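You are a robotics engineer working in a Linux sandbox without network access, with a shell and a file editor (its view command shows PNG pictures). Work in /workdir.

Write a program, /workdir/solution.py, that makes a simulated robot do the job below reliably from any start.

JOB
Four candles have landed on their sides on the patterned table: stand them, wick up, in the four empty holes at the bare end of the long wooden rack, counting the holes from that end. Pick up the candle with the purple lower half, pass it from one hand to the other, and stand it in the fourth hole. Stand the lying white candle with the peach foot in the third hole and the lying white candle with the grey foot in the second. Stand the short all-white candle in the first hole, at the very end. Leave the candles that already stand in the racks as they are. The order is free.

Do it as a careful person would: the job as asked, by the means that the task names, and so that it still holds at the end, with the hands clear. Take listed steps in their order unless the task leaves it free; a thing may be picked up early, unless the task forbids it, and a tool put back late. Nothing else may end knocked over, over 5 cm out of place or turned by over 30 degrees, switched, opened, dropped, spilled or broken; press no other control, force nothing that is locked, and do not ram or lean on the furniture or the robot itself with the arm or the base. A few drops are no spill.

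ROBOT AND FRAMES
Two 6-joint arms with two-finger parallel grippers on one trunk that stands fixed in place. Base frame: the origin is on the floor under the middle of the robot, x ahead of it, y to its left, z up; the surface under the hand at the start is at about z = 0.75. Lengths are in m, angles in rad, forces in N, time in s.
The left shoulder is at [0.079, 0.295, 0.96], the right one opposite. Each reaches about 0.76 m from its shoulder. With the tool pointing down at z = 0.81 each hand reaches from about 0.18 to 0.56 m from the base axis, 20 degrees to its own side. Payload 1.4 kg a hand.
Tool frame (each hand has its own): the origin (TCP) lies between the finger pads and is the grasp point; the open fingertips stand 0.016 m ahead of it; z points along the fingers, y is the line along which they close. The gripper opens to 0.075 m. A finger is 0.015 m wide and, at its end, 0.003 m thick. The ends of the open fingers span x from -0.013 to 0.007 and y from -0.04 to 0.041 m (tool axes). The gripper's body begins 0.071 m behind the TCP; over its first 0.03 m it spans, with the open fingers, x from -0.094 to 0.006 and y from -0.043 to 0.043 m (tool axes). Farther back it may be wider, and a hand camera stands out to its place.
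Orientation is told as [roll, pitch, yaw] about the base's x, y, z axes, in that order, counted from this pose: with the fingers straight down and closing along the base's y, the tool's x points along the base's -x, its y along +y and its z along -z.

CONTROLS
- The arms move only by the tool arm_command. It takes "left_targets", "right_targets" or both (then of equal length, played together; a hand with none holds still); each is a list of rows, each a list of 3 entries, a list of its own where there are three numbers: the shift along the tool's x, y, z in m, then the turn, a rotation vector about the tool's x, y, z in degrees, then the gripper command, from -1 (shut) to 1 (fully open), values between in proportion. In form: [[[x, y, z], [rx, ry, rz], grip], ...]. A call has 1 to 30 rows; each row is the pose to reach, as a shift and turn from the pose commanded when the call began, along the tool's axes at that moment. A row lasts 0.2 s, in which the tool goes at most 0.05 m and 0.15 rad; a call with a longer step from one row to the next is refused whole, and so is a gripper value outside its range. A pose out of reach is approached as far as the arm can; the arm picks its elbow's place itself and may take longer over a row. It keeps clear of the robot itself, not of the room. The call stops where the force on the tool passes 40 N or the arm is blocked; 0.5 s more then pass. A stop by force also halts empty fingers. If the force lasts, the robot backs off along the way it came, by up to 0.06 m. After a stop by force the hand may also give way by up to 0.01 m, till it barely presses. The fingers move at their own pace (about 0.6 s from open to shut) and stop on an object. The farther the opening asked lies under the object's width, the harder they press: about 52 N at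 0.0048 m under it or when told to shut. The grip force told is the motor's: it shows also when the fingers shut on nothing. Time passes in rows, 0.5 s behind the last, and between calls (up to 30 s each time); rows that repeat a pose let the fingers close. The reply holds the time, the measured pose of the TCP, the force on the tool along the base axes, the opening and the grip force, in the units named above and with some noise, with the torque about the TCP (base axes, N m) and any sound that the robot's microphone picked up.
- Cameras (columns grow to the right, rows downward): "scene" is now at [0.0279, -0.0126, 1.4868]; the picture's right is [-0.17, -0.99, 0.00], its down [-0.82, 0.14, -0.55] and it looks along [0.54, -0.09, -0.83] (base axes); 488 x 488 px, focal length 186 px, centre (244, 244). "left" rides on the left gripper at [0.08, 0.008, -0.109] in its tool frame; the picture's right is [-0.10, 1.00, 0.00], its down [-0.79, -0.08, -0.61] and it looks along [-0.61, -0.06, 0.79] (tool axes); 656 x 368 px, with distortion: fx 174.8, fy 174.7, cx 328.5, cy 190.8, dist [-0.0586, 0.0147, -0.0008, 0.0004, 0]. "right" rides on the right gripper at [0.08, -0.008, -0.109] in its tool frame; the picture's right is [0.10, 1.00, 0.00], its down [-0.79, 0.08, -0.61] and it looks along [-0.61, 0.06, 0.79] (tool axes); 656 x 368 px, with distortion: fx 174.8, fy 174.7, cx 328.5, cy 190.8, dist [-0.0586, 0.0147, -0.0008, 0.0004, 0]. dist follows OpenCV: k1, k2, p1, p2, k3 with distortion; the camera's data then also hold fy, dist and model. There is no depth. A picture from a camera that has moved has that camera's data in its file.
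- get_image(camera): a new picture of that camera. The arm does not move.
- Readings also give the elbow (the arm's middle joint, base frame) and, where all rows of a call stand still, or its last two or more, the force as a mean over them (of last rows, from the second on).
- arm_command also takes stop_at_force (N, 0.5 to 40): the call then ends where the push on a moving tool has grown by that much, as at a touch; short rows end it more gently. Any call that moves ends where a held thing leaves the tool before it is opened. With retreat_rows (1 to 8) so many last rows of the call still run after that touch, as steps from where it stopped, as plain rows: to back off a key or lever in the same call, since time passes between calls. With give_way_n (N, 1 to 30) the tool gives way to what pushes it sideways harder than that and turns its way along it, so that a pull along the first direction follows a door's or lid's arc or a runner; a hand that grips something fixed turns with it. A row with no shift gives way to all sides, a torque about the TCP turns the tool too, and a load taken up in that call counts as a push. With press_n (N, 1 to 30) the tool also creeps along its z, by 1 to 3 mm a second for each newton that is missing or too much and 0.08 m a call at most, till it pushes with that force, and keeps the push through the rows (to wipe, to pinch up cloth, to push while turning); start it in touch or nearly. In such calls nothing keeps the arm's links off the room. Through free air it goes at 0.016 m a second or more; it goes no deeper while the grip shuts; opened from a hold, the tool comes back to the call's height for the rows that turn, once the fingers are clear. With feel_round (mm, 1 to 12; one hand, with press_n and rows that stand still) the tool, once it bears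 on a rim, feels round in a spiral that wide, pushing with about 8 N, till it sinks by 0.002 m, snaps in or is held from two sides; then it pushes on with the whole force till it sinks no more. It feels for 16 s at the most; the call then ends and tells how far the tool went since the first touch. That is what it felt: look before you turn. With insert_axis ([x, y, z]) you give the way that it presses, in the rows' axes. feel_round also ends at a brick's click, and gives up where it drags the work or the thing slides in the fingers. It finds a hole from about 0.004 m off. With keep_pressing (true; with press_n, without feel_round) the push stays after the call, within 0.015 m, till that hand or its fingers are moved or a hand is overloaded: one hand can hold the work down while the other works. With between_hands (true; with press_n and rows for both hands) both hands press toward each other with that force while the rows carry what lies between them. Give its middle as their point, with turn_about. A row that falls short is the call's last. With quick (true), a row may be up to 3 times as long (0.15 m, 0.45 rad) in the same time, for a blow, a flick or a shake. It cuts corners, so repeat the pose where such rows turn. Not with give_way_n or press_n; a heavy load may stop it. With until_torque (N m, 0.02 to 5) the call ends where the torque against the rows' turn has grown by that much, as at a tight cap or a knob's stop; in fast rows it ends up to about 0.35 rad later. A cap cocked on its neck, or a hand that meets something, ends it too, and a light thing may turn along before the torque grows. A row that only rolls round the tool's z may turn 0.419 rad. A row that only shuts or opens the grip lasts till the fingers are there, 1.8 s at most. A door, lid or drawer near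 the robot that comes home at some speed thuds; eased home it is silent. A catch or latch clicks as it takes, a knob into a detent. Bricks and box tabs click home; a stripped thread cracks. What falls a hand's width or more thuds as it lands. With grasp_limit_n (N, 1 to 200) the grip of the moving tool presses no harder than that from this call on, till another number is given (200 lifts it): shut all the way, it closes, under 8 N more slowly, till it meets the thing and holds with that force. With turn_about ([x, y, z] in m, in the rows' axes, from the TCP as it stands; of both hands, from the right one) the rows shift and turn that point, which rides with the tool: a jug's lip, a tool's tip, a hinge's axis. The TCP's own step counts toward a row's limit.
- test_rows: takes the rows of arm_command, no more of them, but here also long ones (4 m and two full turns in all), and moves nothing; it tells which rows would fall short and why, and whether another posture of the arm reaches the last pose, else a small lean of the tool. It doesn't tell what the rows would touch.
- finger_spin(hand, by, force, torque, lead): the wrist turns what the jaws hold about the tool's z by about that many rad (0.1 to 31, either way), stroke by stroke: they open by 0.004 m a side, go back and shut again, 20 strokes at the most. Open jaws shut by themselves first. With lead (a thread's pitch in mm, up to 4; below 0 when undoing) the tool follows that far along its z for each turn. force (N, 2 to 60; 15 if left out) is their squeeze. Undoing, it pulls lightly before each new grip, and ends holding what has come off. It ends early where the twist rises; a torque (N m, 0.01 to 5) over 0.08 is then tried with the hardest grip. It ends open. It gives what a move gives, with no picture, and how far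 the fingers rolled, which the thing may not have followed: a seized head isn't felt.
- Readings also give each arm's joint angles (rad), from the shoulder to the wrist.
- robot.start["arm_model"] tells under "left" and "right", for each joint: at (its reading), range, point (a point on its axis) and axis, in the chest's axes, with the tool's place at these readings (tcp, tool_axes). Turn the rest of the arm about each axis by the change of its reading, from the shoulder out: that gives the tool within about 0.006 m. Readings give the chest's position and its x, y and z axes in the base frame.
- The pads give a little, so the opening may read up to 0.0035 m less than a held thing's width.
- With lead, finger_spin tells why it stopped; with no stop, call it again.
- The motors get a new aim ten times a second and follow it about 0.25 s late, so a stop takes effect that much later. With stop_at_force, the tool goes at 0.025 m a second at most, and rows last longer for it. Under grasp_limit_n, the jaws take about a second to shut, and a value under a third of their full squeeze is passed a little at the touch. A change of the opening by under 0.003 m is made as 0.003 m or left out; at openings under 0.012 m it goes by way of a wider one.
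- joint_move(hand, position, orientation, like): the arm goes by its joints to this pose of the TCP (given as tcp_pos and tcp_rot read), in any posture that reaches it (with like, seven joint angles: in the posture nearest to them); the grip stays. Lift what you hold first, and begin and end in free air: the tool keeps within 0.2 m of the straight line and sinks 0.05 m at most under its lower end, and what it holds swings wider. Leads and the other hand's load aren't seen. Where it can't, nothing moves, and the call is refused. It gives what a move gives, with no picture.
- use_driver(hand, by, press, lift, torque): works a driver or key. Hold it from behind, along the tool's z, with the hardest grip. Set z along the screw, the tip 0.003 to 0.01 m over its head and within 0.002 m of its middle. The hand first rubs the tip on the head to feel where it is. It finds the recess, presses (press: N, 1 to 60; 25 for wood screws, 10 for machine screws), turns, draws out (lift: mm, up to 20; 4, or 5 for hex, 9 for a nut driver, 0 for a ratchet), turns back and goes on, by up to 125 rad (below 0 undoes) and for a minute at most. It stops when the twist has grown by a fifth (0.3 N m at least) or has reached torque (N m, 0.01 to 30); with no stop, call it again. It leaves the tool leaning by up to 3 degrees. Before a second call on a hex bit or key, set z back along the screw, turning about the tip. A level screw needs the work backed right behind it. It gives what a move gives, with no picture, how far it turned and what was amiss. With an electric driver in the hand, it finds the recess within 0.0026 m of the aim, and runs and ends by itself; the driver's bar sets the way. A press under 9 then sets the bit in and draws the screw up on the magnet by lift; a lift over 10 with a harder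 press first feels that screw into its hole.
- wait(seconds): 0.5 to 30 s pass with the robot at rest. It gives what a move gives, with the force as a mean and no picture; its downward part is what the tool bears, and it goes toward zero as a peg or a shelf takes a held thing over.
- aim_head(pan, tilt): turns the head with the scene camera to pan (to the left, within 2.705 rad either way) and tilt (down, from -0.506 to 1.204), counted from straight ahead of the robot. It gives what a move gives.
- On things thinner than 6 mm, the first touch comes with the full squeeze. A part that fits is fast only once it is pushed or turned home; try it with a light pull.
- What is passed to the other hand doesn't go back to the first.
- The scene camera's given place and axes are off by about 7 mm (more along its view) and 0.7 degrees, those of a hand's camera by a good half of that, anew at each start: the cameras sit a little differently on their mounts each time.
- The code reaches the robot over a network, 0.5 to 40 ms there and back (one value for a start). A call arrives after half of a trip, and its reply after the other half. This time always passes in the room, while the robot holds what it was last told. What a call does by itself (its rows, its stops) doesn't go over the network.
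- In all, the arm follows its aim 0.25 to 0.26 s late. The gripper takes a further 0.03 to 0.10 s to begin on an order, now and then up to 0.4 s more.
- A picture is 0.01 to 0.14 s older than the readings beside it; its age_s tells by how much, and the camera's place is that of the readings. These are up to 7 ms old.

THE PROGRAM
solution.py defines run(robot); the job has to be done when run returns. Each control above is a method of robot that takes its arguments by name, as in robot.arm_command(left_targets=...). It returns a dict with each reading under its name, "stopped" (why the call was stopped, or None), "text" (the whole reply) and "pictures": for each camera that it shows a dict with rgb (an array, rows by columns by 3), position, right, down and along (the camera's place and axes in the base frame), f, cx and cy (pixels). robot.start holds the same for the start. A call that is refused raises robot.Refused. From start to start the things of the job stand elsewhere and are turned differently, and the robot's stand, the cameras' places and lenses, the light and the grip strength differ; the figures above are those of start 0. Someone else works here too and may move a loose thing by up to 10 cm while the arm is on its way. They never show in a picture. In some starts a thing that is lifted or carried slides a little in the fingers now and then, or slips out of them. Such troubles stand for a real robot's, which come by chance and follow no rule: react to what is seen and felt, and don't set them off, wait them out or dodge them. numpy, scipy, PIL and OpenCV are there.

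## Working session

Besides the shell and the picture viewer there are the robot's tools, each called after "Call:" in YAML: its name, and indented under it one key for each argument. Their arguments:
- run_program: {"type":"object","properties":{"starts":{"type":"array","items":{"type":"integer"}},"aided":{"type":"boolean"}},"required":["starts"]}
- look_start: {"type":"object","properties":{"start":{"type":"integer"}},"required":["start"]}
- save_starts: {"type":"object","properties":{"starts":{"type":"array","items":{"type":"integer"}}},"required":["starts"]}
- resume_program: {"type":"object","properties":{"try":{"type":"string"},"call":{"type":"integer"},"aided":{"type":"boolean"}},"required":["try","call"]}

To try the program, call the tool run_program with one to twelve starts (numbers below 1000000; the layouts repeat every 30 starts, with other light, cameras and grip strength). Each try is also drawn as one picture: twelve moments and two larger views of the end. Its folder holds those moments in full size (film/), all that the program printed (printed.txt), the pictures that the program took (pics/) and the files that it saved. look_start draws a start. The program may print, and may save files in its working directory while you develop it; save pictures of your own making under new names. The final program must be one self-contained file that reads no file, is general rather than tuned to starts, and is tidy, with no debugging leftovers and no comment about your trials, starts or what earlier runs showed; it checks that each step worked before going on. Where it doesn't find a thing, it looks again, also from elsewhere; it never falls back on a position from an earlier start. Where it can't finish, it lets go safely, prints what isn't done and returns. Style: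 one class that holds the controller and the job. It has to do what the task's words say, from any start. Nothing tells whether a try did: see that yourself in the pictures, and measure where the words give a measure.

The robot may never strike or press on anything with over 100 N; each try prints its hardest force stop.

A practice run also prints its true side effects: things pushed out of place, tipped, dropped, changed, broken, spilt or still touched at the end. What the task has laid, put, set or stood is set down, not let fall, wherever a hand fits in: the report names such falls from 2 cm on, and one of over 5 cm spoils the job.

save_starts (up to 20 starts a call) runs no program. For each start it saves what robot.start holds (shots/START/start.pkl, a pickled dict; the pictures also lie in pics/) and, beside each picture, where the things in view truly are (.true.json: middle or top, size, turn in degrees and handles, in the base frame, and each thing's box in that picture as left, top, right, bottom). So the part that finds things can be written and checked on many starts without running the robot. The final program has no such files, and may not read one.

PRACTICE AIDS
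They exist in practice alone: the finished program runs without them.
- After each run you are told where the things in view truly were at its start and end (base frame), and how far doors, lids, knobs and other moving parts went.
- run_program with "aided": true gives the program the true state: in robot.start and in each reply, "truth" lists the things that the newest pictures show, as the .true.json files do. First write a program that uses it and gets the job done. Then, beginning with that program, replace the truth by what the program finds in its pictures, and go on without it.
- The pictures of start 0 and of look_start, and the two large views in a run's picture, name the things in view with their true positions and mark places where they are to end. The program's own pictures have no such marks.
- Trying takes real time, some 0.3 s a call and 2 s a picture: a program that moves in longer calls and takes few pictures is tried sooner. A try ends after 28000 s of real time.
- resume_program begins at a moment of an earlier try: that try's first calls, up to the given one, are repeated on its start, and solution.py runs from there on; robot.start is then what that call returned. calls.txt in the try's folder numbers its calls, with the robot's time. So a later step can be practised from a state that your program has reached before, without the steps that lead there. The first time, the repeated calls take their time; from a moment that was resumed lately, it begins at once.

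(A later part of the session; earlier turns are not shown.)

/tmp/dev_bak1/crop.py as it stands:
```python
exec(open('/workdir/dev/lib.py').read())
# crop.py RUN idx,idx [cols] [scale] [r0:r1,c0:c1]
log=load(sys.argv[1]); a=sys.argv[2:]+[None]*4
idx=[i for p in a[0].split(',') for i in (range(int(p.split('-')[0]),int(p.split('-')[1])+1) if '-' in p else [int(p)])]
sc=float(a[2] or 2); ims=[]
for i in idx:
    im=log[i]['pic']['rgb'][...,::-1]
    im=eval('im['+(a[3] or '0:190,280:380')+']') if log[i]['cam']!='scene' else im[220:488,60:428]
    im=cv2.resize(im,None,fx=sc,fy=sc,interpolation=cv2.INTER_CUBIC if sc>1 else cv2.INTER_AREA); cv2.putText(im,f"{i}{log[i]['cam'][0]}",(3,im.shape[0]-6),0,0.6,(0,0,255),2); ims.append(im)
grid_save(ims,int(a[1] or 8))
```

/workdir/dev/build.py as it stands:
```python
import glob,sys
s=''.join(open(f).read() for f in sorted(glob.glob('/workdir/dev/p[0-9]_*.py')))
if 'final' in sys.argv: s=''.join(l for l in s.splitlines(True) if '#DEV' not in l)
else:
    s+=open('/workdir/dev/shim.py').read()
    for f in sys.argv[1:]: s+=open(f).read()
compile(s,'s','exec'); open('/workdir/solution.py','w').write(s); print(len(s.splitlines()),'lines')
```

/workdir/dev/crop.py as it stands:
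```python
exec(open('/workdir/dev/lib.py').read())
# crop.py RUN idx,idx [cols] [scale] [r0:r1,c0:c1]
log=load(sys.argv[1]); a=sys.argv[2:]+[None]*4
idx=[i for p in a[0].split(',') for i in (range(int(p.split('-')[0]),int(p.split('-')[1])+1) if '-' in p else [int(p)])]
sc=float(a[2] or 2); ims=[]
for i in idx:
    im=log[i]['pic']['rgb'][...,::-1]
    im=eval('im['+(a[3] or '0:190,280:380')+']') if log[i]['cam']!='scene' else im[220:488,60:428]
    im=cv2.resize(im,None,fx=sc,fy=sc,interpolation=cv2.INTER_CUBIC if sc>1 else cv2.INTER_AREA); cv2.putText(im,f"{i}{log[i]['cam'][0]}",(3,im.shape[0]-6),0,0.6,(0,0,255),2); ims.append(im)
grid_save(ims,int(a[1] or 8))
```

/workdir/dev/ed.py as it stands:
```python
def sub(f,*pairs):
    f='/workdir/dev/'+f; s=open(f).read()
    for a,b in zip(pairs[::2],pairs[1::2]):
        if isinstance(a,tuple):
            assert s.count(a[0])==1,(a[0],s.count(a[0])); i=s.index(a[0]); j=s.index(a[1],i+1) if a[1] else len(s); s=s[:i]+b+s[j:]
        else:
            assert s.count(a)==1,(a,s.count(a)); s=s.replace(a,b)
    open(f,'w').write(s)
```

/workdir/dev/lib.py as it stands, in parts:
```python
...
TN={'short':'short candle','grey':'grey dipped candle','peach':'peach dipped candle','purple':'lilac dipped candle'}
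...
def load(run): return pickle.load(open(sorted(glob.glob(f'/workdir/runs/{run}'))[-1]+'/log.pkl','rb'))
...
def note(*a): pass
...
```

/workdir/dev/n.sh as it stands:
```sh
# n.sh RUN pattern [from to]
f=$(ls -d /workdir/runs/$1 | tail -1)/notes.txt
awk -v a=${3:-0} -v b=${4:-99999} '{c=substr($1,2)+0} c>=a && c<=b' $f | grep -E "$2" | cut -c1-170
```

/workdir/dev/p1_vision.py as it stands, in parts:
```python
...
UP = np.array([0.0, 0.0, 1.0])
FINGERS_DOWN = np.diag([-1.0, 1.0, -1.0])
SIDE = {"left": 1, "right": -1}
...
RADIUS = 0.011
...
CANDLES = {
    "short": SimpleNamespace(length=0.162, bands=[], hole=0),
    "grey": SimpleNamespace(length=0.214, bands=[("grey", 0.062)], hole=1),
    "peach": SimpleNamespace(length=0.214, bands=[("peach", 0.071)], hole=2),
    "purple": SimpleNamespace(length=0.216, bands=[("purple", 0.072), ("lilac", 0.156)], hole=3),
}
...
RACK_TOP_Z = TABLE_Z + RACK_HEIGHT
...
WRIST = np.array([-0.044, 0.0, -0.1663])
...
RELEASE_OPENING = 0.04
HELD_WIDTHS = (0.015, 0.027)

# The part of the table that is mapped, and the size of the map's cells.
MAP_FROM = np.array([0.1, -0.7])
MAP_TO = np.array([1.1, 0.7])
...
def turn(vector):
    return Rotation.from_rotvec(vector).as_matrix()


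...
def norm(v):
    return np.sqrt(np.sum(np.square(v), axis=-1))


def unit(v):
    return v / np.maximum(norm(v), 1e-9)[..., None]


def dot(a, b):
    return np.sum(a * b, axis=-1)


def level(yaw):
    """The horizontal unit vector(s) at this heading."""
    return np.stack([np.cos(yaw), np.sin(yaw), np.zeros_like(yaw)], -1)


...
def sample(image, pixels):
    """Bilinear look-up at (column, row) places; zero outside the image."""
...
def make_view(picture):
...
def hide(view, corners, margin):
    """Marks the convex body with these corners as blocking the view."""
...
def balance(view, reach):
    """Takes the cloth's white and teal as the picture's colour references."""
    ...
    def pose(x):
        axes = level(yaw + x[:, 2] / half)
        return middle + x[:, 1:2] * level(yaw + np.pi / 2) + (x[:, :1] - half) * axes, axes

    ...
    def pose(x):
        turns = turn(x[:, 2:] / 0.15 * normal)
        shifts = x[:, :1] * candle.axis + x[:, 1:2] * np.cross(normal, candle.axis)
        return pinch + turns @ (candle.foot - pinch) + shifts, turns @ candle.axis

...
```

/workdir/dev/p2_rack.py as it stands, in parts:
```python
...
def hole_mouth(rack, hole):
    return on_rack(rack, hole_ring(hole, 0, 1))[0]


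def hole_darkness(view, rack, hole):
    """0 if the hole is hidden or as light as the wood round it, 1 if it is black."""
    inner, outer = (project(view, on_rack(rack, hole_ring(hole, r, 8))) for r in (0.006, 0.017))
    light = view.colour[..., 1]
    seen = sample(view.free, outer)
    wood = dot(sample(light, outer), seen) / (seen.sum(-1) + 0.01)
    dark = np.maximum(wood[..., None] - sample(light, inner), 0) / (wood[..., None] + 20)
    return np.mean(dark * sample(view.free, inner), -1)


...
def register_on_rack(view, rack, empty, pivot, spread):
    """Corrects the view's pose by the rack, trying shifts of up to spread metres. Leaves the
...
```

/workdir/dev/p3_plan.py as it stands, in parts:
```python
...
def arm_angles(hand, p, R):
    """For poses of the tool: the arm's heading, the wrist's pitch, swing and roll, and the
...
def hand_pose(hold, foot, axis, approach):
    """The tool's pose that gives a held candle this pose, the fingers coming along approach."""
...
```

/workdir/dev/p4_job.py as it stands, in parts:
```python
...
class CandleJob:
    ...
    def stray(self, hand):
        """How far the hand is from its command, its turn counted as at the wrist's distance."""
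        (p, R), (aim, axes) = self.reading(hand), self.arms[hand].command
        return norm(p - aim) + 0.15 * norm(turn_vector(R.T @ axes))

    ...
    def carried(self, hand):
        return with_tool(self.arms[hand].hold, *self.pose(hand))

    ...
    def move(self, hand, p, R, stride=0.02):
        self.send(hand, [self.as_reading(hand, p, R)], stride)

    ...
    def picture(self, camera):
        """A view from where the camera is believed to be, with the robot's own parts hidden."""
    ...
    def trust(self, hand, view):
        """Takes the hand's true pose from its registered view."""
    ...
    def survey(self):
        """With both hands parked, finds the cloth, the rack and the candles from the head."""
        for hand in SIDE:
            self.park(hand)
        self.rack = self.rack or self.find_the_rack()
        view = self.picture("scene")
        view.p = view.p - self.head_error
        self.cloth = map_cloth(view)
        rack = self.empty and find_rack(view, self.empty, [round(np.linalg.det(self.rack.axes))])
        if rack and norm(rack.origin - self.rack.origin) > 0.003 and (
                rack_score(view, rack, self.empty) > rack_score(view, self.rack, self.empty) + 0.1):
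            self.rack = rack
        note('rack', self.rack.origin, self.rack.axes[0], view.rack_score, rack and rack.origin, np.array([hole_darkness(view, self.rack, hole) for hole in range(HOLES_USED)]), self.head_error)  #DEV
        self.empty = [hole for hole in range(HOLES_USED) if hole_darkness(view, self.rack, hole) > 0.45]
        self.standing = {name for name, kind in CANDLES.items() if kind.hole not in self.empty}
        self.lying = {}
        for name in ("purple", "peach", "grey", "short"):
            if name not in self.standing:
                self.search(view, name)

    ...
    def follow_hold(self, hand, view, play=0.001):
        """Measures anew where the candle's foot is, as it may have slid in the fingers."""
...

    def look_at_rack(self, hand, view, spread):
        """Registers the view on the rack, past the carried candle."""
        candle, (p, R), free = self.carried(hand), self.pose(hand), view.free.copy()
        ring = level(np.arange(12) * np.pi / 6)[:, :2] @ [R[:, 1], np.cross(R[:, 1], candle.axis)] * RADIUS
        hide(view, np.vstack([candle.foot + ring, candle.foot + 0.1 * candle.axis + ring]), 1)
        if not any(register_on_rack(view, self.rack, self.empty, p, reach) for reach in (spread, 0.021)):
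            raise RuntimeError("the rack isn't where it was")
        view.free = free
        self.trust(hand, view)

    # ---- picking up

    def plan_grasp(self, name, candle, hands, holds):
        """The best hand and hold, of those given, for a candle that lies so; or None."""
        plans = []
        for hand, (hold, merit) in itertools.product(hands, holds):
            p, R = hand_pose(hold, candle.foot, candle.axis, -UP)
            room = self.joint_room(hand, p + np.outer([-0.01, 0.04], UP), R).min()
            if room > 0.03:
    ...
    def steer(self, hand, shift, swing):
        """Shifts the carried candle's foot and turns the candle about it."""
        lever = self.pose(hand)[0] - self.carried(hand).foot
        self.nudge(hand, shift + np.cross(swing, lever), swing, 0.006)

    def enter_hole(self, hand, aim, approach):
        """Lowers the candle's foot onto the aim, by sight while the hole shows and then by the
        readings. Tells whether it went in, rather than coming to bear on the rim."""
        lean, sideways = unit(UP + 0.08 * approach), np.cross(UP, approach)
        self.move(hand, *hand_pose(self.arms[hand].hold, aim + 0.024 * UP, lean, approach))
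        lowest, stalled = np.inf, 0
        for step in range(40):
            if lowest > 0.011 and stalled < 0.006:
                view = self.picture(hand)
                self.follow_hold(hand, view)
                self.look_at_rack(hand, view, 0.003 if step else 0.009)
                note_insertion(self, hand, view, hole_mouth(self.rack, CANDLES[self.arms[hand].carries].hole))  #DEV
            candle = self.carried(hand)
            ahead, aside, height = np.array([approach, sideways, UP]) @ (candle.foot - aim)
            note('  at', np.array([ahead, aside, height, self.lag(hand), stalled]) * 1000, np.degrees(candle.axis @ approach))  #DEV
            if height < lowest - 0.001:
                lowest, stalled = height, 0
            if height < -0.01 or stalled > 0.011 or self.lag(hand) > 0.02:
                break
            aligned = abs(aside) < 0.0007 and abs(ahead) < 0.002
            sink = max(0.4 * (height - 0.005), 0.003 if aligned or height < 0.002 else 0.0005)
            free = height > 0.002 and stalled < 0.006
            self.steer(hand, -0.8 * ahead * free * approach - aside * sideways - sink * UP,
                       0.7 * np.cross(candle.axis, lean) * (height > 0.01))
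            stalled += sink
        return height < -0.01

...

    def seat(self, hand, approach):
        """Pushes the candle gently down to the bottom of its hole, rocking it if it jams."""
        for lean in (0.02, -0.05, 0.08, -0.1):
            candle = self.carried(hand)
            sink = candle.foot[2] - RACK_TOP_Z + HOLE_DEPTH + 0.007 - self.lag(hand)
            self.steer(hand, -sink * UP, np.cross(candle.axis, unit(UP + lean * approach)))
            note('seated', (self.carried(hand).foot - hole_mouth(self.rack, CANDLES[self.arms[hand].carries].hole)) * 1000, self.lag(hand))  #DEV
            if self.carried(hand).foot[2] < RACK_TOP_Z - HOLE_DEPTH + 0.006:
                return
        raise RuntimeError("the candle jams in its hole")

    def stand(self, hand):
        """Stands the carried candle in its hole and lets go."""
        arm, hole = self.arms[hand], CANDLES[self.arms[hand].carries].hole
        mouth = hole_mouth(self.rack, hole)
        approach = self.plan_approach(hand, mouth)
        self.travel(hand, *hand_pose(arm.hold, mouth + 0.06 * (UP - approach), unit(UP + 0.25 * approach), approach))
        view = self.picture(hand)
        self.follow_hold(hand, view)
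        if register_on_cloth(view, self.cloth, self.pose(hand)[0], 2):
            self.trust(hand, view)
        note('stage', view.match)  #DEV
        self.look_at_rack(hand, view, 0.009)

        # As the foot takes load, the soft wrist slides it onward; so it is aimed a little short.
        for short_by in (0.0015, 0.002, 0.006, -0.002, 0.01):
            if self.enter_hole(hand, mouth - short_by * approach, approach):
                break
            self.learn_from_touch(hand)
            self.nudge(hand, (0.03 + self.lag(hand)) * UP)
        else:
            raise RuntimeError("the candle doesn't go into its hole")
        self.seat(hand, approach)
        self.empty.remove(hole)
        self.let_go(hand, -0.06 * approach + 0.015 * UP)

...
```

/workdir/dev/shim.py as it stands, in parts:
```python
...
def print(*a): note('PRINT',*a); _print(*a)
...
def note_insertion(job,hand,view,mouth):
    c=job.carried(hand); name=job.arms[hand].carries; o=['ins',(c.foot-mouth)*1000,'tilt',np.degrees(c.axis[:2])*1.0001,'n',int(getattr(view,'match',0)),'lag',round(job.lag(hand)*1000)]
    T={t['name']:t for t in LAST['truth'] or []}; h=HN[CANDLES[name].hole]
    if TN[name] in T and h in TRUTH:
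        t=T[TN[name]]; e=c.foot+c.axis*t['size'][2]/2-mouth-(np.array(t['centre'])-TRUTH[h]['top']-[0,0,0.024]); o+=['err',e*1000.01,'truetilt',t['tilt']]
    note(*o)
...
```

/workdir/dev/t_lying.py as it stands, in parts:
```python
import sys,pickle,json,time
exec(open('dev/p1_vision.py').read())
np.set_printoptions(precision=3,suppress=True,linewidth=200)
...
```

```bash
cd /workdir; dev/n.sh 012_start7 'ins|  at|hold|touch|passed|stage' 112 170 | cut -c1-130; python dev/crop.py 012_start7 33-49 9 1.6 0:200,280:380
```

```text
c117 p32 passed [90.0 -1.9 35.3] [-0.935 0.024 -0.354] planned [82.7 0.0 35.6] [-0.927 0.000 -0.375]
c121 p33 hold left True [90.0 -1.4 35.3] (1.400 -0.200 0.735 0.605 [0.0 -6.0] [0.765 0.145] 0.028)
c123 p34 hold left True [90.0 -1.0 35.3] (-0.400 -0.400 0.504 0.756 [0.0 -5.2] [0.897 0.497] 0.036)
c123 p34 stage 0.779
c125 p35 hold left True [89.6 -1.0 35.2] (0.000 -0.600 0.547 0.775 [0.4 -5.0] [0.923 0.734] 0.034)
c125 p35 ins [-7.8 -3.7 23.1] tilt [5.6 -0.6] n 14 lag 1 err [-0.6 -1.8 2.0] truetilt 3
c125 p35   at [-5.7 -4.7 23.1 0.6 0.0] 5.659
c126 p35   at [-1.1 0.6 15.1 -0.2 7.2] 5.123
c128 p36 hold left True [90.5 -1.0 35.5] (0.000 -0.800 0.537 0.854 [-1.0 -11.0] [0.883 0.331] 0.046)
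c128 p36 ins [1.0 0.9 10.4] tilt [4.7 -0.5] n 14 lag 0 err [0.4 -2.1 1.5] truetilt 2
c128 p36   at [2.4 1.0 10.4 0.2 4.0] 4.747
c129 p36   at [2.0 1.1 8.0 -0.0 2.2] 4.698
c130 p36   at [-0.9 1.7 5.4 -1.5 1.2] 4.946
c131 p36   at [-1.4 1.1 3.5 -2.9 0.5] 5.079
c132 p36   at [-1.6 0.8 1.8 -4.1 0.5] 5.199
c133 p36   at [1.0 -0.8 1.4 -1.4 3.0] 4.549
c134 p36   at [3.0 -1.4 1.4 1.6 6.0] 4.120
c135 p36   at [5.8 -1.9 1.2 4.5 9.0] 3.692
c136 p36   at [7.0 -0.9 1.1 7.4 12.0] 3.153
c136 p36 touch 2.301
c137 p37 ins [7.3 -2.0 0.0] tilt [3.2 -0.0] n 0 lag 7 err [2.6 -1.0 -0.7] truetilt 1
c140 p38 hold left True [89.8 -1.0 37.5] (0.000 -0.600 0.510 0.834 [1.000 -0.600] [0.851 0.776] 0.045)
c140 p38 ins [-1.5 5.2 15.2] tilt [5.6 -1.6] n 15 lag -9 err [4.6 -1.9 1.2] truetilt 3
c140 p38   at [-0.2 4.9 15.2 -8.9 0.0] 5.742
c142 p39 hold left True [89.8 -1.0 37.5] (0.000 -0.600 0.524 0.834 [0.0 -1.8] [0.844 0.745] 0.049)
c142 p39 ins [-2.5 -0.2 15.1] tilt [4.4 -0.8] n 14 lag -5 err [5.3 -1.8 0.3] truetilt 2
c142 p39   at [-0.4 -0.5 15.1 -5.2 4.1] 4.487
c143 p39   at [0.7 -1.0 15.5 -0.8 8.1] 4.058
c144 p39   at [0.3 0.5 10.8 -1.3 12.3] 4.561
c145 p39   at [-0.5 -0.6 8.3 -0.8 3.0] 4.686
c146 p39   at [0.5 -0.2 5.3 -0.8 3.0] 4.680
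c147 p39   at [1.0 0.4 2.8 -0.3 3.0] 4.564
c148 p39   at [0.2 -1.0 0.5 0.4 3.0] 4.439
c149 p39   at [1.7 -0.4 0.3 3.2 3.0] 4.121
c150 p39   at [1.9 -0.3 -0.1 5.8 6.0] 3.885
c151 p39   at [3.2 -0.4 -0.2 8.7 9.0] 3.483
c152 p39   at [5.1 -0.3 -0.2 11.7 12.0] 3.007
c152 p39 touch -0.531
c153 p40 ins [2.6 -0.7 0.0] tilt [3.0 0.1] n 0 lag 12 err [4.6 0.5 0.3] truetilt 2
c156 p41 hold left True [91.6 -0.8 37.7] (-0.200 -0.400 0.499 0.832 [-2.0 -11.6] [0.929 0.769] 0.044)
c156 p41 ins [-8.3 3.8 14.6] tilt [5.3 -1.3] n 16 lag -8 err [4.2 -0.8 -1.4] truetilt 5
c156 p41   at [-2.8 2.6 14.6 -7.5 0.0] 5.432
c158 p42 hold left True [91.2 -0.8 37.5] (0.000 -0.400 0.528 0.825 [0.4 -1.6] [0.907 0.718] 0.034)
c158 p42 ins [-6.0 0.0 17.9] tilt [4.5 -0.7] n 11 lag -1 err [3.8 -1.4 -1.0] truetilt 4
c158 p42   at [0.0 -0.8 17.9 -1.0 3.8] 4.518
c159 p42   at [-0.9 -0.8 13.4 -0.4 9.0] 4.637
c161 p43 hold left True [91.8 -0.8 37.7] (0.000 -0.400 0.578 0.859 [-0.6 -7.0] [0.971 0.989] 0.043)
c161 p43 ins [-6.9 0.4 9.7] tilt [4.5 -0.8] n 15 lag -1 err [3.9 -1.2 -1.1] truetilt 4
c161 p43   at [-0.9 -0.5 9.7 -0.5 3.4] 4.521
c162 p43   at [-0.6 -0.5 6.2 -1.0 3.0] 4.521
c163 p43   at [0.6 -0.6 3.5 -0.7 3.0] 4.400
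c164 p43   at [-0.4 -0.3 1.0 -0.2 3.0] 4.513
c165 p43   at [0.9 -0.6 -1.0 0.8 3.0] 4.203
c166 p43   at [2.2 -1.1 -1.2 3.6 3.0] 3.707
c167 p43   at [5.2 -1.7 -1.2 6.7 6.0] 3.190
c168 p43   at [6.8 -1.4 -1.2 9.7 9.0] 2.717
c169 p43   at [7.9 -1.3 -1.5 12.4 12.0] 2.333
c169 p43 touch -3.140
c170 p44 ins [-1.1 -1.1 0.0] tilt [2.5 0.8] n 0 lag 12 err [0.816 0.557 0.383] truetilt 2
```

View /workdir/v/a.png

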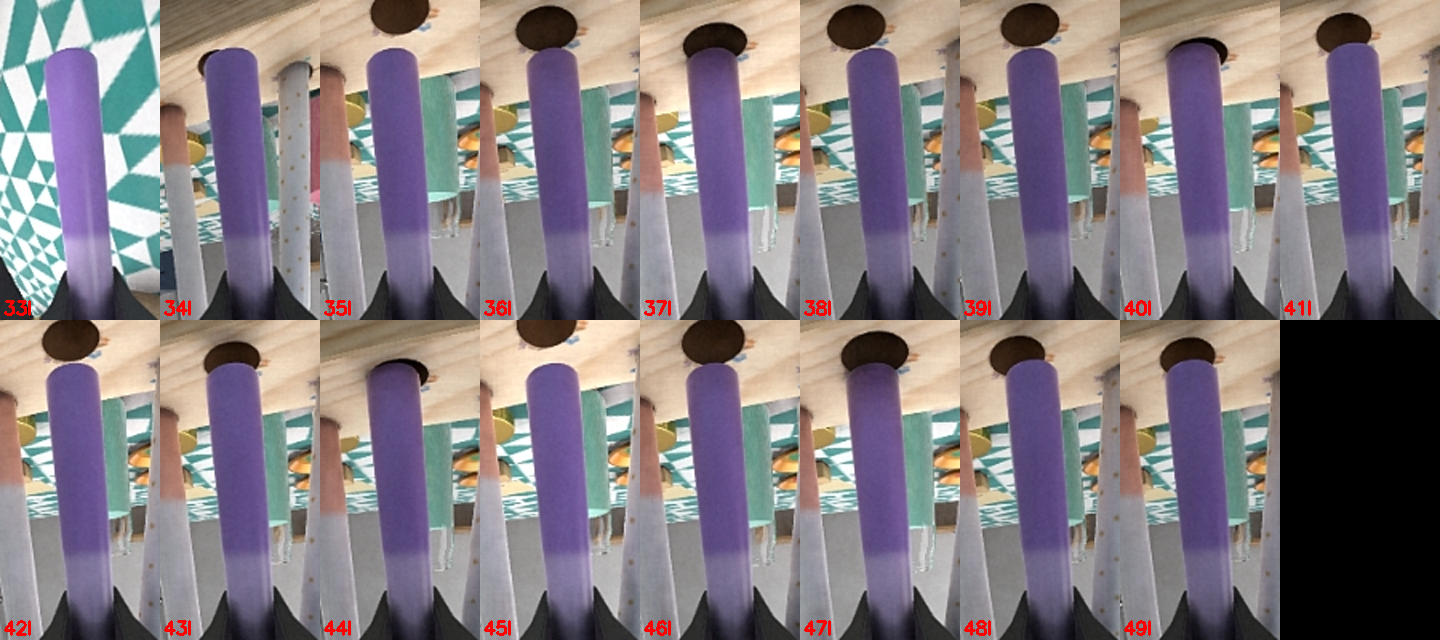

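```bash
cd /workdir; cat > dev/t_j.py <<'E'
exec(open('/workdir/dev/lib.py').read())
run=sys.argv[1]; log=load(run); mv=pickle.load(open(f'runs/{run}/moves.pkl','rb'))
i0=int(sys.argv[2]); e=log[i0]; h=e['cam']; p,R=e['job']['arms'][h].command
def joints(p,R):
    wrist = p + R @ WRIST - [0.06, 0.3 * SIDE[h], 0.96]; a=arm_angles(h,p,R)[0]; pitch=a[1]
    out = norm(wrist[:2]) - 0.02 + 0.0739 * np.sin(pitch); up = wrist[2] + 0.0739 * np.cos(pitch)
    span, rise, upper, fore = np.hypot(out, up), np.arctan2(up, out), 0.264, 0.2522
    c=lambda a,b: np.arccos((a*a+span*span-b*b)/(2*a*span))
    sh,fo=np.pi/2-rise-c(upper,fore),c(fore,upper)-rise; el=fo+1.8107-sh
    return np.array([a[0],sh,el,np.pi+pitch-sh-el,a[2],a[3]])
q0=None; np.set_printoptions(precision=1,formatter={'float':lambda x:f'{x:6.1f}'})
for k in range(e['call'],int(sys.argv[3])):
    n,kw,r=mv[k]
    if n!='arm_command' or h+'_targets' not in kw: continue
    s,t,_=kw[h+'_targets'][-1]; p,R=p+R@s,R@turn(np.radians(t))
    q=joints(np.array(r[h+'_tcp_pos']),Rotation.from_euler('xyz',r[h+'_tcp_rot']).as_matrix()@FINGERS_DOWN)
    if q0 is not None: print(k+1,'moved',(q-q0)*1000,'cmd-read',(joints(p,R)-q)*1000)
    q0=q
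E
python dev/t_j.py 012_start7 34 153
```

```text
126 moved [  11.4   25.9   13.6  -49.5    0.1  -11.4] cmd-read [   5.3    7.0    7.5  -33.2    0.4   -5.1]
127 moved [  -1.4   13.7   10.0  -34.4    3.9   -0.8] cmd-read [   5.0    6.3    7.3  -28.6   -1.1   -5.5]
129 moved [  -1.6    5.5    5.4  -11.0    3.7    0.0] cmd-read [   0.3    3.1   12.0  -31.0    1.9   -5.5]
130 moved [  -2.0   -0.6   10.1   -4.5    0.5   -0.1] cmd-read [  -2.5    4.3    7.3  -31.6    5.8   -3.2]
131 moved [  -3.4    5.7   -1.2   -0.8    4.9    0.7] cmd-read [  -2.3    4.3    2.7  -30.2    3.8   -2.5]
132 moved [  -0.8    5.1   -0.7   -1.9    0.4    0.4] cmd-read [  -2.7    5.3   -2.8  -28.0    4.5   -2.4]
133 moved [  -2.3    8.7    1.8  -22.4    4.0   -1.1] cmd-read [  -2.4    6.0   -2.3  -16.9    2.3   -0.4]
134 moved [   1.4    4.7    2.1  -15.6   -2.2   -1.3] cmd-read [  -1.7    8.7    1.2  -14.5    2.6    0.0]
135 moved [   0.6    8.0   -2.7  -13.1    3.2    0.7] cmd-read [   1.1    7.4   10.5  -15.3   -3.7   -2.2]
136 moved [   3.0    1.4    9.7  -22.1   -2.1   -3.7] cmd-read [   2.9   12.1    8.4   -7.9   -6.0   -0.6]
138 moved [   0.4  -67.3  -35.2  146.9   -0.5    1.0] cmd-read [   2.5  -20.5  -10.2   -1.0   -5.5   -1.6]
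139 moved [  -5.9   -1.8   -0.9   14.9    9.1    7.8] cmd-read [  -5.2  -16.8    3.3  -12.1    7.7    4.1]
141 moved [ -14.2    1.2   20.0  -40.6   11.3    6.8] cmd-read [  -2.4   -4.6    0.6  -16.4    6.8    4.4]
143 moved [  -0.2    1.1    4.6  -14.1    1.2    0.2] cmd-read [   0.8    4.6    1.8  -18.2    2.1    5.3]
144 moved [   5.0   10.3    0.6   -1.6   -2.3    6.0] cmd-read [  -0.2    4.7    1.9  -21.7   -0.3    0.1]
145 moved [  -3.6    6.4    1.4   -4.9    2.1    1.0] cmd-read [   0.8    7.0    3.5  -27.7    0.6   -1.7]
146 moved [   2.9   10.1    1.8  -12.7   -2.7   -0.6] cmd-read [   0.1    5.3    5.7  -27.9    1.4   -2.0]
147 moved [   0.7    7.4    4.9  -14.2    1.7   -0.2] cmd-read [  -0.8    4.8    6.9  -26.7   -0.1   -1.7]
148 moved [  -3.7    5.6    6.7  -14.4    1.8    1.0] cmd-read [   1.0    6.1    6.3  -24.9   -0.2   -1.9]
149 moved [   3.7    2.4    4.5  -13.9   -3.6   -1.3] cmd-read [  -0.1   11.0    7.9  -24.7    1.2   -1.6]
150 moved [  -0.6    1.6    4.5  -10.2    2.3   -0.7] cmd-read [   1.5   17.6    7.9  -27.4   -2.0   -1.4]
151 moved [  -0.6    3.8    3.0  -14.2    2.1   -3.3] cmd-read [   2.7   22.4    9.0  -25.9   -4.7    1.6]
152 moved [   0.9    4.7    2.9  -16.8    0.8   -3.0] cmd-read [   2.7   26.2   10.2  -22.0   -6.3    4.2]
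```

```bash
cd /workdir/dev; cat > e.py <<'E'
from ed import sub
sub('p4_job.py',
('''    def look_at_rack(self''','''    # ---- picking up'''),
'''    def look_at_rack(self, hand, view, spreads):
        """Registers the view on the rack, past the carried candle; tells whether that worked."""
        candle, (p, R) = self.carried(hand), self.pose(hand)
        ring = level(np.arange(12) * np.pi / 6)[:, :2] @ [R[:, 1], np.cross(R[:, 1], candle.axis)] * RADIUS
        hide(view, np.vstack([candle.foot + ring, candle.foot + 0.1 * candle.axis + ring]), 1)
        found = any(register_on_rack(view, self.rack, self.empty, p, spread) for spread in spreads)
        if found:
            self.trust(hand, view)
        return found

''',
('''    def enter_hole(self''','''    def seat(self'''),
'''    def hover(self, hand, aim, axis, approach):
        """Brings the candle's foot just above the aim, where the hole still shows under it."""
        self.move(hand, *hand_pose(self.arms[hand].hold, aim + 0.024 * UP, axis, approach))
        for step in range(15):
            view = self.picture(hand)
            self.follow_hold(hand, view)
            if not self.look_at_rack(hand, view, (0.003 if step else 0.009, 0.021)):
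                raise RuntimeError("the rack isn't where it was")
            note_insertion(self, hand, view, hole_mouth(self.rack, CANDLES[self.arms[hand].carries].hole))  #DEV
            candle = self.carried(hand)
            miss = candle.foot - aim - 0.011 * UP
            if norm(miss[:2]) < 0.002 and miss[2] < 0.003:
                return
            self.steer(hand, -0.8 * miss, 0.7 * np.cross(candle.axis, axis))
        raise RuntimeError("the hand doesn't come to rest above the hole")

    def enter_hole(self, hand, mouth, approach):
        """Lowers the foot into the hole by sight. If it comes to bear on the rim, it is slid
        lightly to and fro, as one camera tells its distance least well. Tells whether it went in."""
        axes = np.array([approach, np.cross(UP, approach), UP])
        held_up, touches = 0, 0
        for _ in range(50):
            view = self.picture(hand)
            self.look_at_rack(hand, view, [0])
            note_insertion(self, hand, view, mouth); note('   held', held_up * 1000, touches)  #DEV
            if self.carried(hand).foot[2] < RACK_TOP_Z - 0.006:
                return True
            if held_up > 0.0055:
                touches += 1
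                if touches == 2:
                    self.learn_from_touch(hand)
            if touches > 30 or self.stray(hand) > 0.03:
                break
            ahead, aside, height = axes @ (self.carried(hand).foot - mouth)
            goal = 0.0003 * touches * np.sin(0.45 * touches) if touches or height < -0.001 else -SHORT_BY
            sink = min(max(0.4 * height, 0.003 if abs(aside) < 0.001 else 0.001), 0.007 - held_up)
            before = self.carried(hand).foot[2]
            self.steer(hand, np.clip([0.7 * (goal - ahead), -0.8 * aside, -sink], -0.004, 0.004) @ axes, np.zeros(3))
            sunk = before - self.carried(hand).foot[2]
            held_up = max(held_up + sink - sunk - 0.5 * max(sunk - 0.0003, 0), 0)
        return False

    def learn_from_touch(self, hand):
        """The foot rests on the rack, so its height tells how far it is along the line of sight."""
        arm, candle, (p, R) = self.arms[hand], self.carried(hand), self.pose(hand)
        sight = unit(candle.foot - p - R @ arm.lens_at)
        farther = np.clip((candle.foot[2] - RACK_TOP_Z - 0.0005) / max(-sight[2], 0.2), 0, 0.012)
        arm.hold.foot = arm.hold.foot + farther * sight @ R
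        note('touch', farther * 1000)  #DEV

''',
('''        self.look_at_rack(hand, view, 0.009)

''','''        self.seat(hand, approach)'''),
'''        if not self.look_at_rack(hand, view, (0.009, 0.021)):
            raise RuntimeError("the rack isn't where it was")
        self.hover(hand, mouth - SHORT_BY * approach, unit(UP + 0.11 * approach), approach)
        if not self.enter_hole(hand, mouth, approach):
            raise RuntimeError("the candle doesn't go into its hole")
''')
sub('p1_vision.py','''HELD_WIDTHS = (0.015, 0.027)
''','''HELD_WIDTHS = (0.015, 0.027)
# As a candle's foot takes load, the soft wrist slides it onward; so it is aimed short of the hole.
SHORT_BY = 0.002
''')
sub('p2_rack.py','''    light = view.colour[..., 1]
    seen = sample(view.free, outer)
    wood = dot(sample(light, outer), seen) / (seen.sum(-1) + 0.01)
    dark = np.maximum(wood[..., None] - sample(light, inner), 0) / (wood[..., None] + 20)
''','''    seen = sample(view.free, outer)
    wood = (dot(sample(view.colour, outer).max(-1), seen) / (seen.sum(-1) + 0.01))[..., None]
    dark = np.maximum(wood - sample(view.colour, inner).max(-1), 0) / (wood + 20)
''')
sub('p4_job.py','hole) > 0.45]','hole) > 0.55]')
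E
python e.py; cd ..; python dev/build.py; cat > dev/t_s.py <<'E'
exec(open('/workdir/dev/lib.py').read())
for run in sys.argv[1:]:
    log=load(run); last=None
    for i,e in enumerate(log):
        if e['cam']!='scene' or e['job']['rack'] is None: continue
        v=make_view(e['pic']); balance(v,1.3); v.p=v.p-e['job']['head_error']; rack=e['job']['rack']
        T={t['name']:t for t in e['truth']}; st=''.join('S' if TN[n] in T and T[TN[n]]['centre'][2]>0.85 else '-' for n in CANDLES)
        if st==last: continue
        last=st
        print(run,i,st,np.array([hole_darkness(v,rack,h) for h in range(6)]).round(2))
E
python dev/t_s.py 012_start0 012_start1 012_start7
```

```text
1414 lines
012_start0 1 ---- [0.76 0.73 0.74 0.75 0.22 0.71]
012_start0 14 S--- [0.27 0.7  0.73 0.73 0.18 0.71]
012_start0 27 S-S- [0.28 0.69 0.35 0.7  0.18 0.72]
012_start0 35 SSS- [0.24 0.37 0.39 0.68 0.2  0.72]
012_start0 52 SSSS [0.24 0.38 0.39 0.32 0.23 0.72]
012_start1 1 ---- [0.67 0.69 0.68 0.69 0.22 0.69]
012_start1 9 S--- [0.26 0.69 0.69 0.69 0.22 0.69]
012_start1 22 S-S- [0.27 0.7  0.3  0.7  0.24 0.7 ]
012_start1 30 SSS- [0.29 0.4  0.3  0.69 0.27 0.71]
012_start1 42 SSSS [0.31 0.39 0.3  0.39 0.34 0.71]
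012_start7 1 ---- [0.76 0.78 0.77 0.79 0.27 0.78]
012_start7 9 S--- [0.25 0.72 0.72 0.76 0.31 0.76]
012_start7 17 S-S- [0.26 0.71 0.28 0.75 0.32 0.77]
012_start7 25 SSS- [0.3  0.41 0.31 0.76 0.32 0.77]
012_start7 63 SSSS [0.29 0.36 0.31 0.4  0.29 0.76]
```

Call:
run_program:
  starts: [7,2,3,12,19]
  aided: true

```text
start 7: the program ran to its end; ended at 254 s after 274 calls; force stops 0; side effects: none; picture: runs/013_start7/film.png
truly, at the start (base frame, m): lilac dipped candle middle [0.383, -0.15, 0.761], turned 90.0 degrees; third free rack hole top [0.482, 0.068, 0.773], turned 90.0 degrees; drying block middle [1.676, -1.034, 0.823], turned 90.0 degrees; peach dipped candle middle [0.349, 0.167, 0.761], turned 90.0 degrees; fourth free rack hole top [0.512, 0.018, 0.773], turned 90.0 degrees; grey dipped candle middle [0.349, 0.067, 0.761], turned 90.0 degrees; fifth free rack hole top [0.482, -0.032, 0.773], turned 90.0 degrees; short candle middle [0.357, -0.05, 0.761], turned 90.0 degrees; last free rack hole top [0.512, -0.082, 0.773], turned 90.0 degrees; dotted candle middle [0.475, 0.267, 0.875], turned 159.0 degrees; mint dipped candle middle [0.499, 0.231, 0.875], turned 161.0 degrees; gold dot candle middle [0.512, 0.118, 0.886], turned -150.0 degrees; copper painted candle middle [0.497, 0.297, 0.876], turned 160.0 degrees; cloud pattern candle middle [0.472, 0.339, 0.875], turned 157.0 degrees; spotted candle middle [0.498, 0.364, 0.878], turned 159.0 degrees; end drying rack middle [0.498, 0.15, 0.773], turned 90.0 degrees
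truly, at the end (base frame, m): lilac dipped candle middle [0.484, 0.068, 0.886], turned -177.0 degrees; third free rack hole top [0.483, 0.068, 0.773], turned 90.0 degrees; drying block middle [1.676, -1.034, 0.823], turned 90.0 degrees; peach dipped candle middle [0.514, 0.018, 0.886], turned 101.0 degrees; fourth free rack hole top [0.513, 0.018, 0.773], turned 90.0 degrees; grey dipped candle middle [0.483, -0.031, 0.886], turned 90.0 degrees; fifth free rack hole top [0.483, -0.032, 0.773], turned 90.0 degrees; short candle middle [0.514, -0.082, 0.86], turned 114.0 degrees; last free rack hole top [0.514, -0.082, 0.773], turned 90.0 degrees; mobile phone middle [0.185, 0.468, 0.754], turned 92.0 degrees; cloud pattern candle middle [0.472, 0.338, 0.875], turned 157.0 degrees; plastic pot middle [0.394, 0.377, 0.775], turned 90.0 degrees; ribbed glass middle [0.315, 0.597, 0.806], turned 90.0 degrees; fir sprig candle middle [0.495, 0.453, 0.879], turned 156.0 degrees; spotted candle middle [0.498, 0.364, 0.878], turned 159.0 degrees; lavender candle middle [0.484, 0.544, 0.875], turned 154.0 degrees
Setback: the candle doesn't go into its hole

start 2: the program ran to its end; ended at 231 s after 216 calls; force stops 0; side effects: none; picture: runs/013_start2/film.png
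truly, at the start (base frame, m): lilac dipped candle middle [0.383, -0.2, 0.761], turned 90.0 degrees; third free rack hole top [0.482, 0.018, 0.773], turned 90.0 degrees; drying block middle [1.539, -1.096, 0.823], turned -69.0 degrees; peach dipped candle middle [0.349, 0.117, 0.761], turned 90.0 degrees; fourth free rack hole top [0.512, -0.032, 0.773], turned 90.0 degrees; grey dipped candle middle [0.349, 0.017, 0.761], turned 90.0 degrees; fifth free rack hole top [0.482, -0.082, 0.773], turned 90.0 degrees; short candle middle [0.357, -0.1, 0.761], turned 90.0 degrees; last free rack hole top [0.512, -0.132, 0.773], turned 90.0 degrees; gold dot candle middle [0.512, 0.068, 0.886], turned -150.0 degrees; dotted candle middle [0.475, 0.217, 0.875], turned 159.0 degrees; mint dipped candle middle [0.499, 0.181, 0.875], turned 161.0 degrees; copper painted candle middle [0.497, 0.247, 0.876], turned 160.0 degrees; cloud pattern candle middle [0.472, 0.289, 0.875], turned 157.0 degrees; end drying rack middle [0.498, 0.1, 0.773], turned 90.0 degrees; spotted candle middle [0.498, 0.314, 0.878], turned 159.0 degrees
truly, at the end (base frame, m): lilac dipped candle middle [0.485, 0.019, 0.886], turned -168.0 degrees; third free rack hole top [0.484, 0.018, 0.773], turned 90.0 degrees; drying block middle [1.539, -1.096, 0.823], turned -69.0 degrees; peach dipped candle middle [0.515, -0.032, 0.886], turned 101.0 degrees; fourth free rack hole top [0.514, -0.032, 0.773], turned 90.0 degrees; grey dipped candle middle [0.484, -0.082, 0.886], turned 113.0 degrees; fifth free rack hole top [0.485, -0.082, 0.773], turned 90.0 degrees; short candle middle [0.516, -0.131, 0.86], turned 49.0 degrees; last free rack hole top [0.515, -0.132, 0.773], turned 90.0 degrees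; paint brush middle [0.402, 0.466, 0.809], turned -43.0 degrees; ribbed glass middle [0.315, 0.547, 0.806], turned 90.0 degrees; paint brush middle [0.397, 0.478, 0.804], turned -45.0 degrees; mobile phone middle [0.185, 0.418, 0.754], turned 92.0 degrees; paint brush middle [0.392, 0.579, 0.821], turned -10.0 degrees; paint brush middle [0.399, 0.574, 0.828], turned -7.0 degrees; paint brush middle [0.407, 0.576, 0.824], turned -4.0 degrees
Setback: the candle isn't where it was

start 3: the program ran to its end; ended at 231 s after 192 calls; force stops 0; side effects: none; picture: runs/013_start3/film.png
truly, at the start (base frame, m): lilac dipped candle middle [0.433, -0.2, 0.761], turned 90.0 degrees; third free rack hole top [0.532, 0.018, 0.773], turned 90.0 degrees; drying block middle [1.751, -1.1, 0.823], turned -9.0 degrees; peach dipped candle middle [0.399, 0.117, 0.761], turned 90.0 degrees; fourth free rack hole top [0.562, -0.032, 0.773], turned 90.0 degrees; grey dipped candle middle [0.399, 0.017, 0.761], turned 90.0 degrees; fifth free rack hole top [0.532, -0.082, 0.773], turned 90.0 degrees; short candle middle [0.407, -0.1, 0.761], turned 90.0 degrees; last free rack hole top [0.562, -0.132, 0.773], turned 90.0 degrees; gold dot candle middle [0.562, 0.068, 0.886], turned -150.0 degrees; dotted candle middle [0.525, 0.217, 0.875], turned 159.0 degrees; mint dipped candle middle [0.549, 0.181, 0.875], turned 161.0 degrees; end drying rack middle [0.548, 0.1, 0.773], turned 90.0 degrees; copper painted candle middle [0.547, 0.247, 0.876], turned 160.0 degrees; cloud pattern candle middle [0.522, 0.289, 0.875], turned 157.0 degrees; plastic pot middle [0.444, 0.327, 0.775], turned 90.0 degrees
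truly, at the end (base frame, m): lilac dipped candle middle [0.533, 0.019, 0.886], turned -160.0 degrees; third free rack hole top [0.532, 0.018, 0.773], turned 90.0 degrees; drying block middle [1.751, -1.1, 0.823], turned -9.0 degrees; peach dipped candle middle [0.563, -0.032, 0.886], turned 103.0 degrees; fourth free rack hole top [0.562, -0.032, 0.773], turned 90.0 degrees; grey dipped candle middle [0.533, -0.082, 0.886], turned 173.0 degrees; fifth free rack hole top [0.532, -0.082, 0.773], turned 90.0 degrees; short candle middle [0.562, -0.133, 0.86], turned 110.0 degrees; last free rack hole top [0.562, -0.132, 0.773], turned 90.0 degrees; ribbed glass middle [0.365, 0.547, 0.806], turned 90.0 degrees; mobile phone middle [0.235, 0.418, 0.754], turned 92.0 degrees; floral napkin middle [0.313, 0.612, 0.75], its own corners [[0.267, 0.67, 0.75], [0.273, 0.551, 0.75], [0.358, 0.554, 0.75], [0.352, 0.674, 0.75]], 100% lying open; ribbed glass middle [0.45, 0.584, 0.806], turned 90.0 degrees; lavender candle middle [0.534, 0.494, 0.875], turned 154.0 degrees; brush pot middle [0.47, 0.493, 0.775], turned 90.0 degrees; fir sprig candle middle [0.545, 0.403, 0.879], turned 156.0 degrees
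Setback: the candle isn't where it was
Setback: the right arm stopped short: stopped in row 5 (right hand): the held thing left the tool; the commanded pose is now the measured one

start 12: the program ran to its end; ended at 200 s after 195 calls; force stops 0; side effects: none; picture: runs/013_start12/film.png
truly, at the start (base frame, m): lilac dipped candle middle [0.383, -0.2, 0.761], turned 90.0 degrees; third free rack hole top [0.482, 0.018, 0.773], turned 90.0 degrees; drying block middle [1.572, -1.101, 0.823], turned -145.0 degrees; peach dipped candle middle [0.349, 0.117, 0.761], turned 90.0 degrees; fourth free rack hole top [0.512, -0.032, 0.773], turned 90.0 degrees; grey dipped candle middle [0.349, 0.017, 0.761], turned 90.0 degrees; fifth free rack hole top [0.482, -0.082, 0.773], turned 90.0 degrees; short candle middle [0.357, -0.1, 0.761], turned 90.0 degrees; last free rack hole top [0.512, -0.132, 0.773], turned 90.0 degrees; gold dot candle middle [0.512, 0.068, 0.886], turned -150.0 degrees; dotted candle middle [0.475, 0.217, 0.875], turned 159.0 degrees; mint dipped candle middle [0.499, 0.181, 0.875], turned 161.0 degrees; copper painted candle middle [0.497, 0.247, 0.876], turned 160.0 degrees; end drying rack middle [0.498, 0.1, 0.773], turned 90.0 degrees; cloud pattern candle middle [0.472, 0.289, 0.875], turned 157.0 degrees; spotted candle middle [0.498, 0.314, 0.878], turned 159.0 degrees
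truly, at the end (base frame, m): lilac dipped candle middle [0.486, 0.019, 0.886], turned -175.0 degrees; third free rack hole top [0.486, 0.018, 0.773], turned 91.0 degrees; drying block middle [1.572, -1.101, 0.823], turned -145.0 degrees; peach dipped candle middle [0.518, -0.031, 0.886], turned 101.0 degrees; fourth free rack hole top [0.517, -0.031, 0.773], turned 91.0 degrees; grey dipped candle middle [0.488, -0.081, 0.886], turned 114.0 degrees; fifth free rack hole top [0.487, -0.082, 0.773], turned 91.0 degrees; short candle middle [0.519, -0.132, 0.86], turned 112.0 degrees; last free rack hole top [0.518, -0.131, 0.773], turned 91.0 degrees; paint brush middle [0.402, 0.466, 0.809], turned -43.0 degrees; ribbed glass middle [0.315, 0.547, 0.806], turned 90.0 degrees; mobile phone middle [0.185, 0.418, 0.754], turned 92.0 degrees; fir sprig candle middle [0.495, 0.403, 0.879], turned 156.0 degrees; lavender candle middle [0.484, 0.494, 0.875], turned 154.0 degrees; holly candle middle [0.505, 0.459, 0.876], turned 156.0 degrees; plastic pot middle [0.394, 0.327, 0.775], turned 90.0 degrees

start 19: the program ran to its end; ended at 154 s after 65 calls; force stops 0; side effects: none; picture: runs/013_start19/film.png
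truly, at the start (base frame, m): lilac dipped candle middle [0.383, -0.15, 0.761], turned 90.0 degrees; third free rack hole top [0.482, 0.069, 0.773], turned 90.0 degrees; drying block middle [1.672, -1.049, 0.823], turned 57.0 degrees; peach dipped candle middle [0.348, 0.168, 0.761], turned 90.0 degrees; fourth free rack hole top [0.512, 0.019, 0.773], turned 90.0 degrees; grey dipped candle middle [0.349, 0.068, 0.761], turned 90.0 degrees; fifth free rack hole top [0.482, -0.031, 0.773], turned 90.0 degrees; short candle middle [0.357, -0.05, 0.761], turned 90.0 degrees; last free rack hole top [0.512, -0.081, 0.773], turned 90.0 degrees; gold dot candle middle [0.512, 0.119, 0.886], turned -150.0 degrees; dotted candle middle [0.475, 0.267, 0.875], turned 159.0 degrees; mint dipped candle middle [0.498, 0.231, 0.875], turned 161.0 degrees; copper painted candle middle [0.497, 0.297, 0.876], turned 160.0 degrees; end drying rack middle [0.498, 0.15, 0.773], turned 90.0 degrees; cloud pattern candle middle [0.472, 0.339, 0.875], turned 157.0 degrees; spotted candle middle [0.498, 0.364, 0.878], turned 159.0 degrees
truly, at the end (base frame, m): lilac dipped candle middle [0.383, -0.15, 0.761], turned 90.0 degrees; third free rack hole top [0.483, 0.069, 0.773], turned 90.0 degrees; drying block middle [1.672, -1.049, 0.823], turned 57.0 degrees; peach dipped candle middle [0.348, 0.168, 0.761], turned 90.0 degrees; fourth free rack hole top [0.513, 0.019, 0.773], turned 90.0 degrees; grey dipped candle middle [0.349, 0.068, 0.761], turned 90.0 degrees; fifth free rack hole top [0.484, -0.031, 0.773], turned 90.0 degrees; short candle middle [0.515, -0.081, 0.86], turned 113.0 degrees; last free rack hole top [0.514, -0.081, 0.773], turned 90.0 degrees; paint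 brush middle [0.402, 0.516, 0.809], turned -43.0 degrees; paint brush middle [0.397, 0.528, 0.804], turned -45.0 degrees; mobile phone middle [0.185, 0.468, 0.754], turned 92.0 degrees; ribbed glass middle [0.315, 0.597, 0.806], turned 90.0 degrees; paint brush middle [0.392, 0.629, 0.821], turned -10.0 degrees; plastic pot middle [0.394, 0.377, 0.775], turned 90.0 degrees; paint brush middle [0.399, 0.624, 0.828], turned -7.0 degrees
Setback: no hand can get at the candle
Setback: no hand can get at the candle
Setback: no hand can get at the candle
Setback: no hand can get at the candle
Setback: no hand can get at the candle
Setback: no hand can get at the candle
Setback: no hand can get at the candle
Setback: no hand can get at the candle
Setback: no hand can get at the candle
Setback: no hand can get at the candle
Setback: no hand can get at the candle
Setback: no hand can get at the candle
Setback: no hand can get at the candle
Setback: no hand can get at the candle
Setback: no hand can get at the candle
Setback: no hand can get at the candle
Setback: no hand can get at the candle
Setback: no hand can get at the candle
Setback: no hand can get at the candle
Setback: no hand can get at the candle
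Setback: no hand can get at the candle
Not done: the peach candle doesn't stand in hole 3.
Not done: the purple candle doesn't stand in hole 4.
Not done: the grey candle doesn't stand in hole 2.
```

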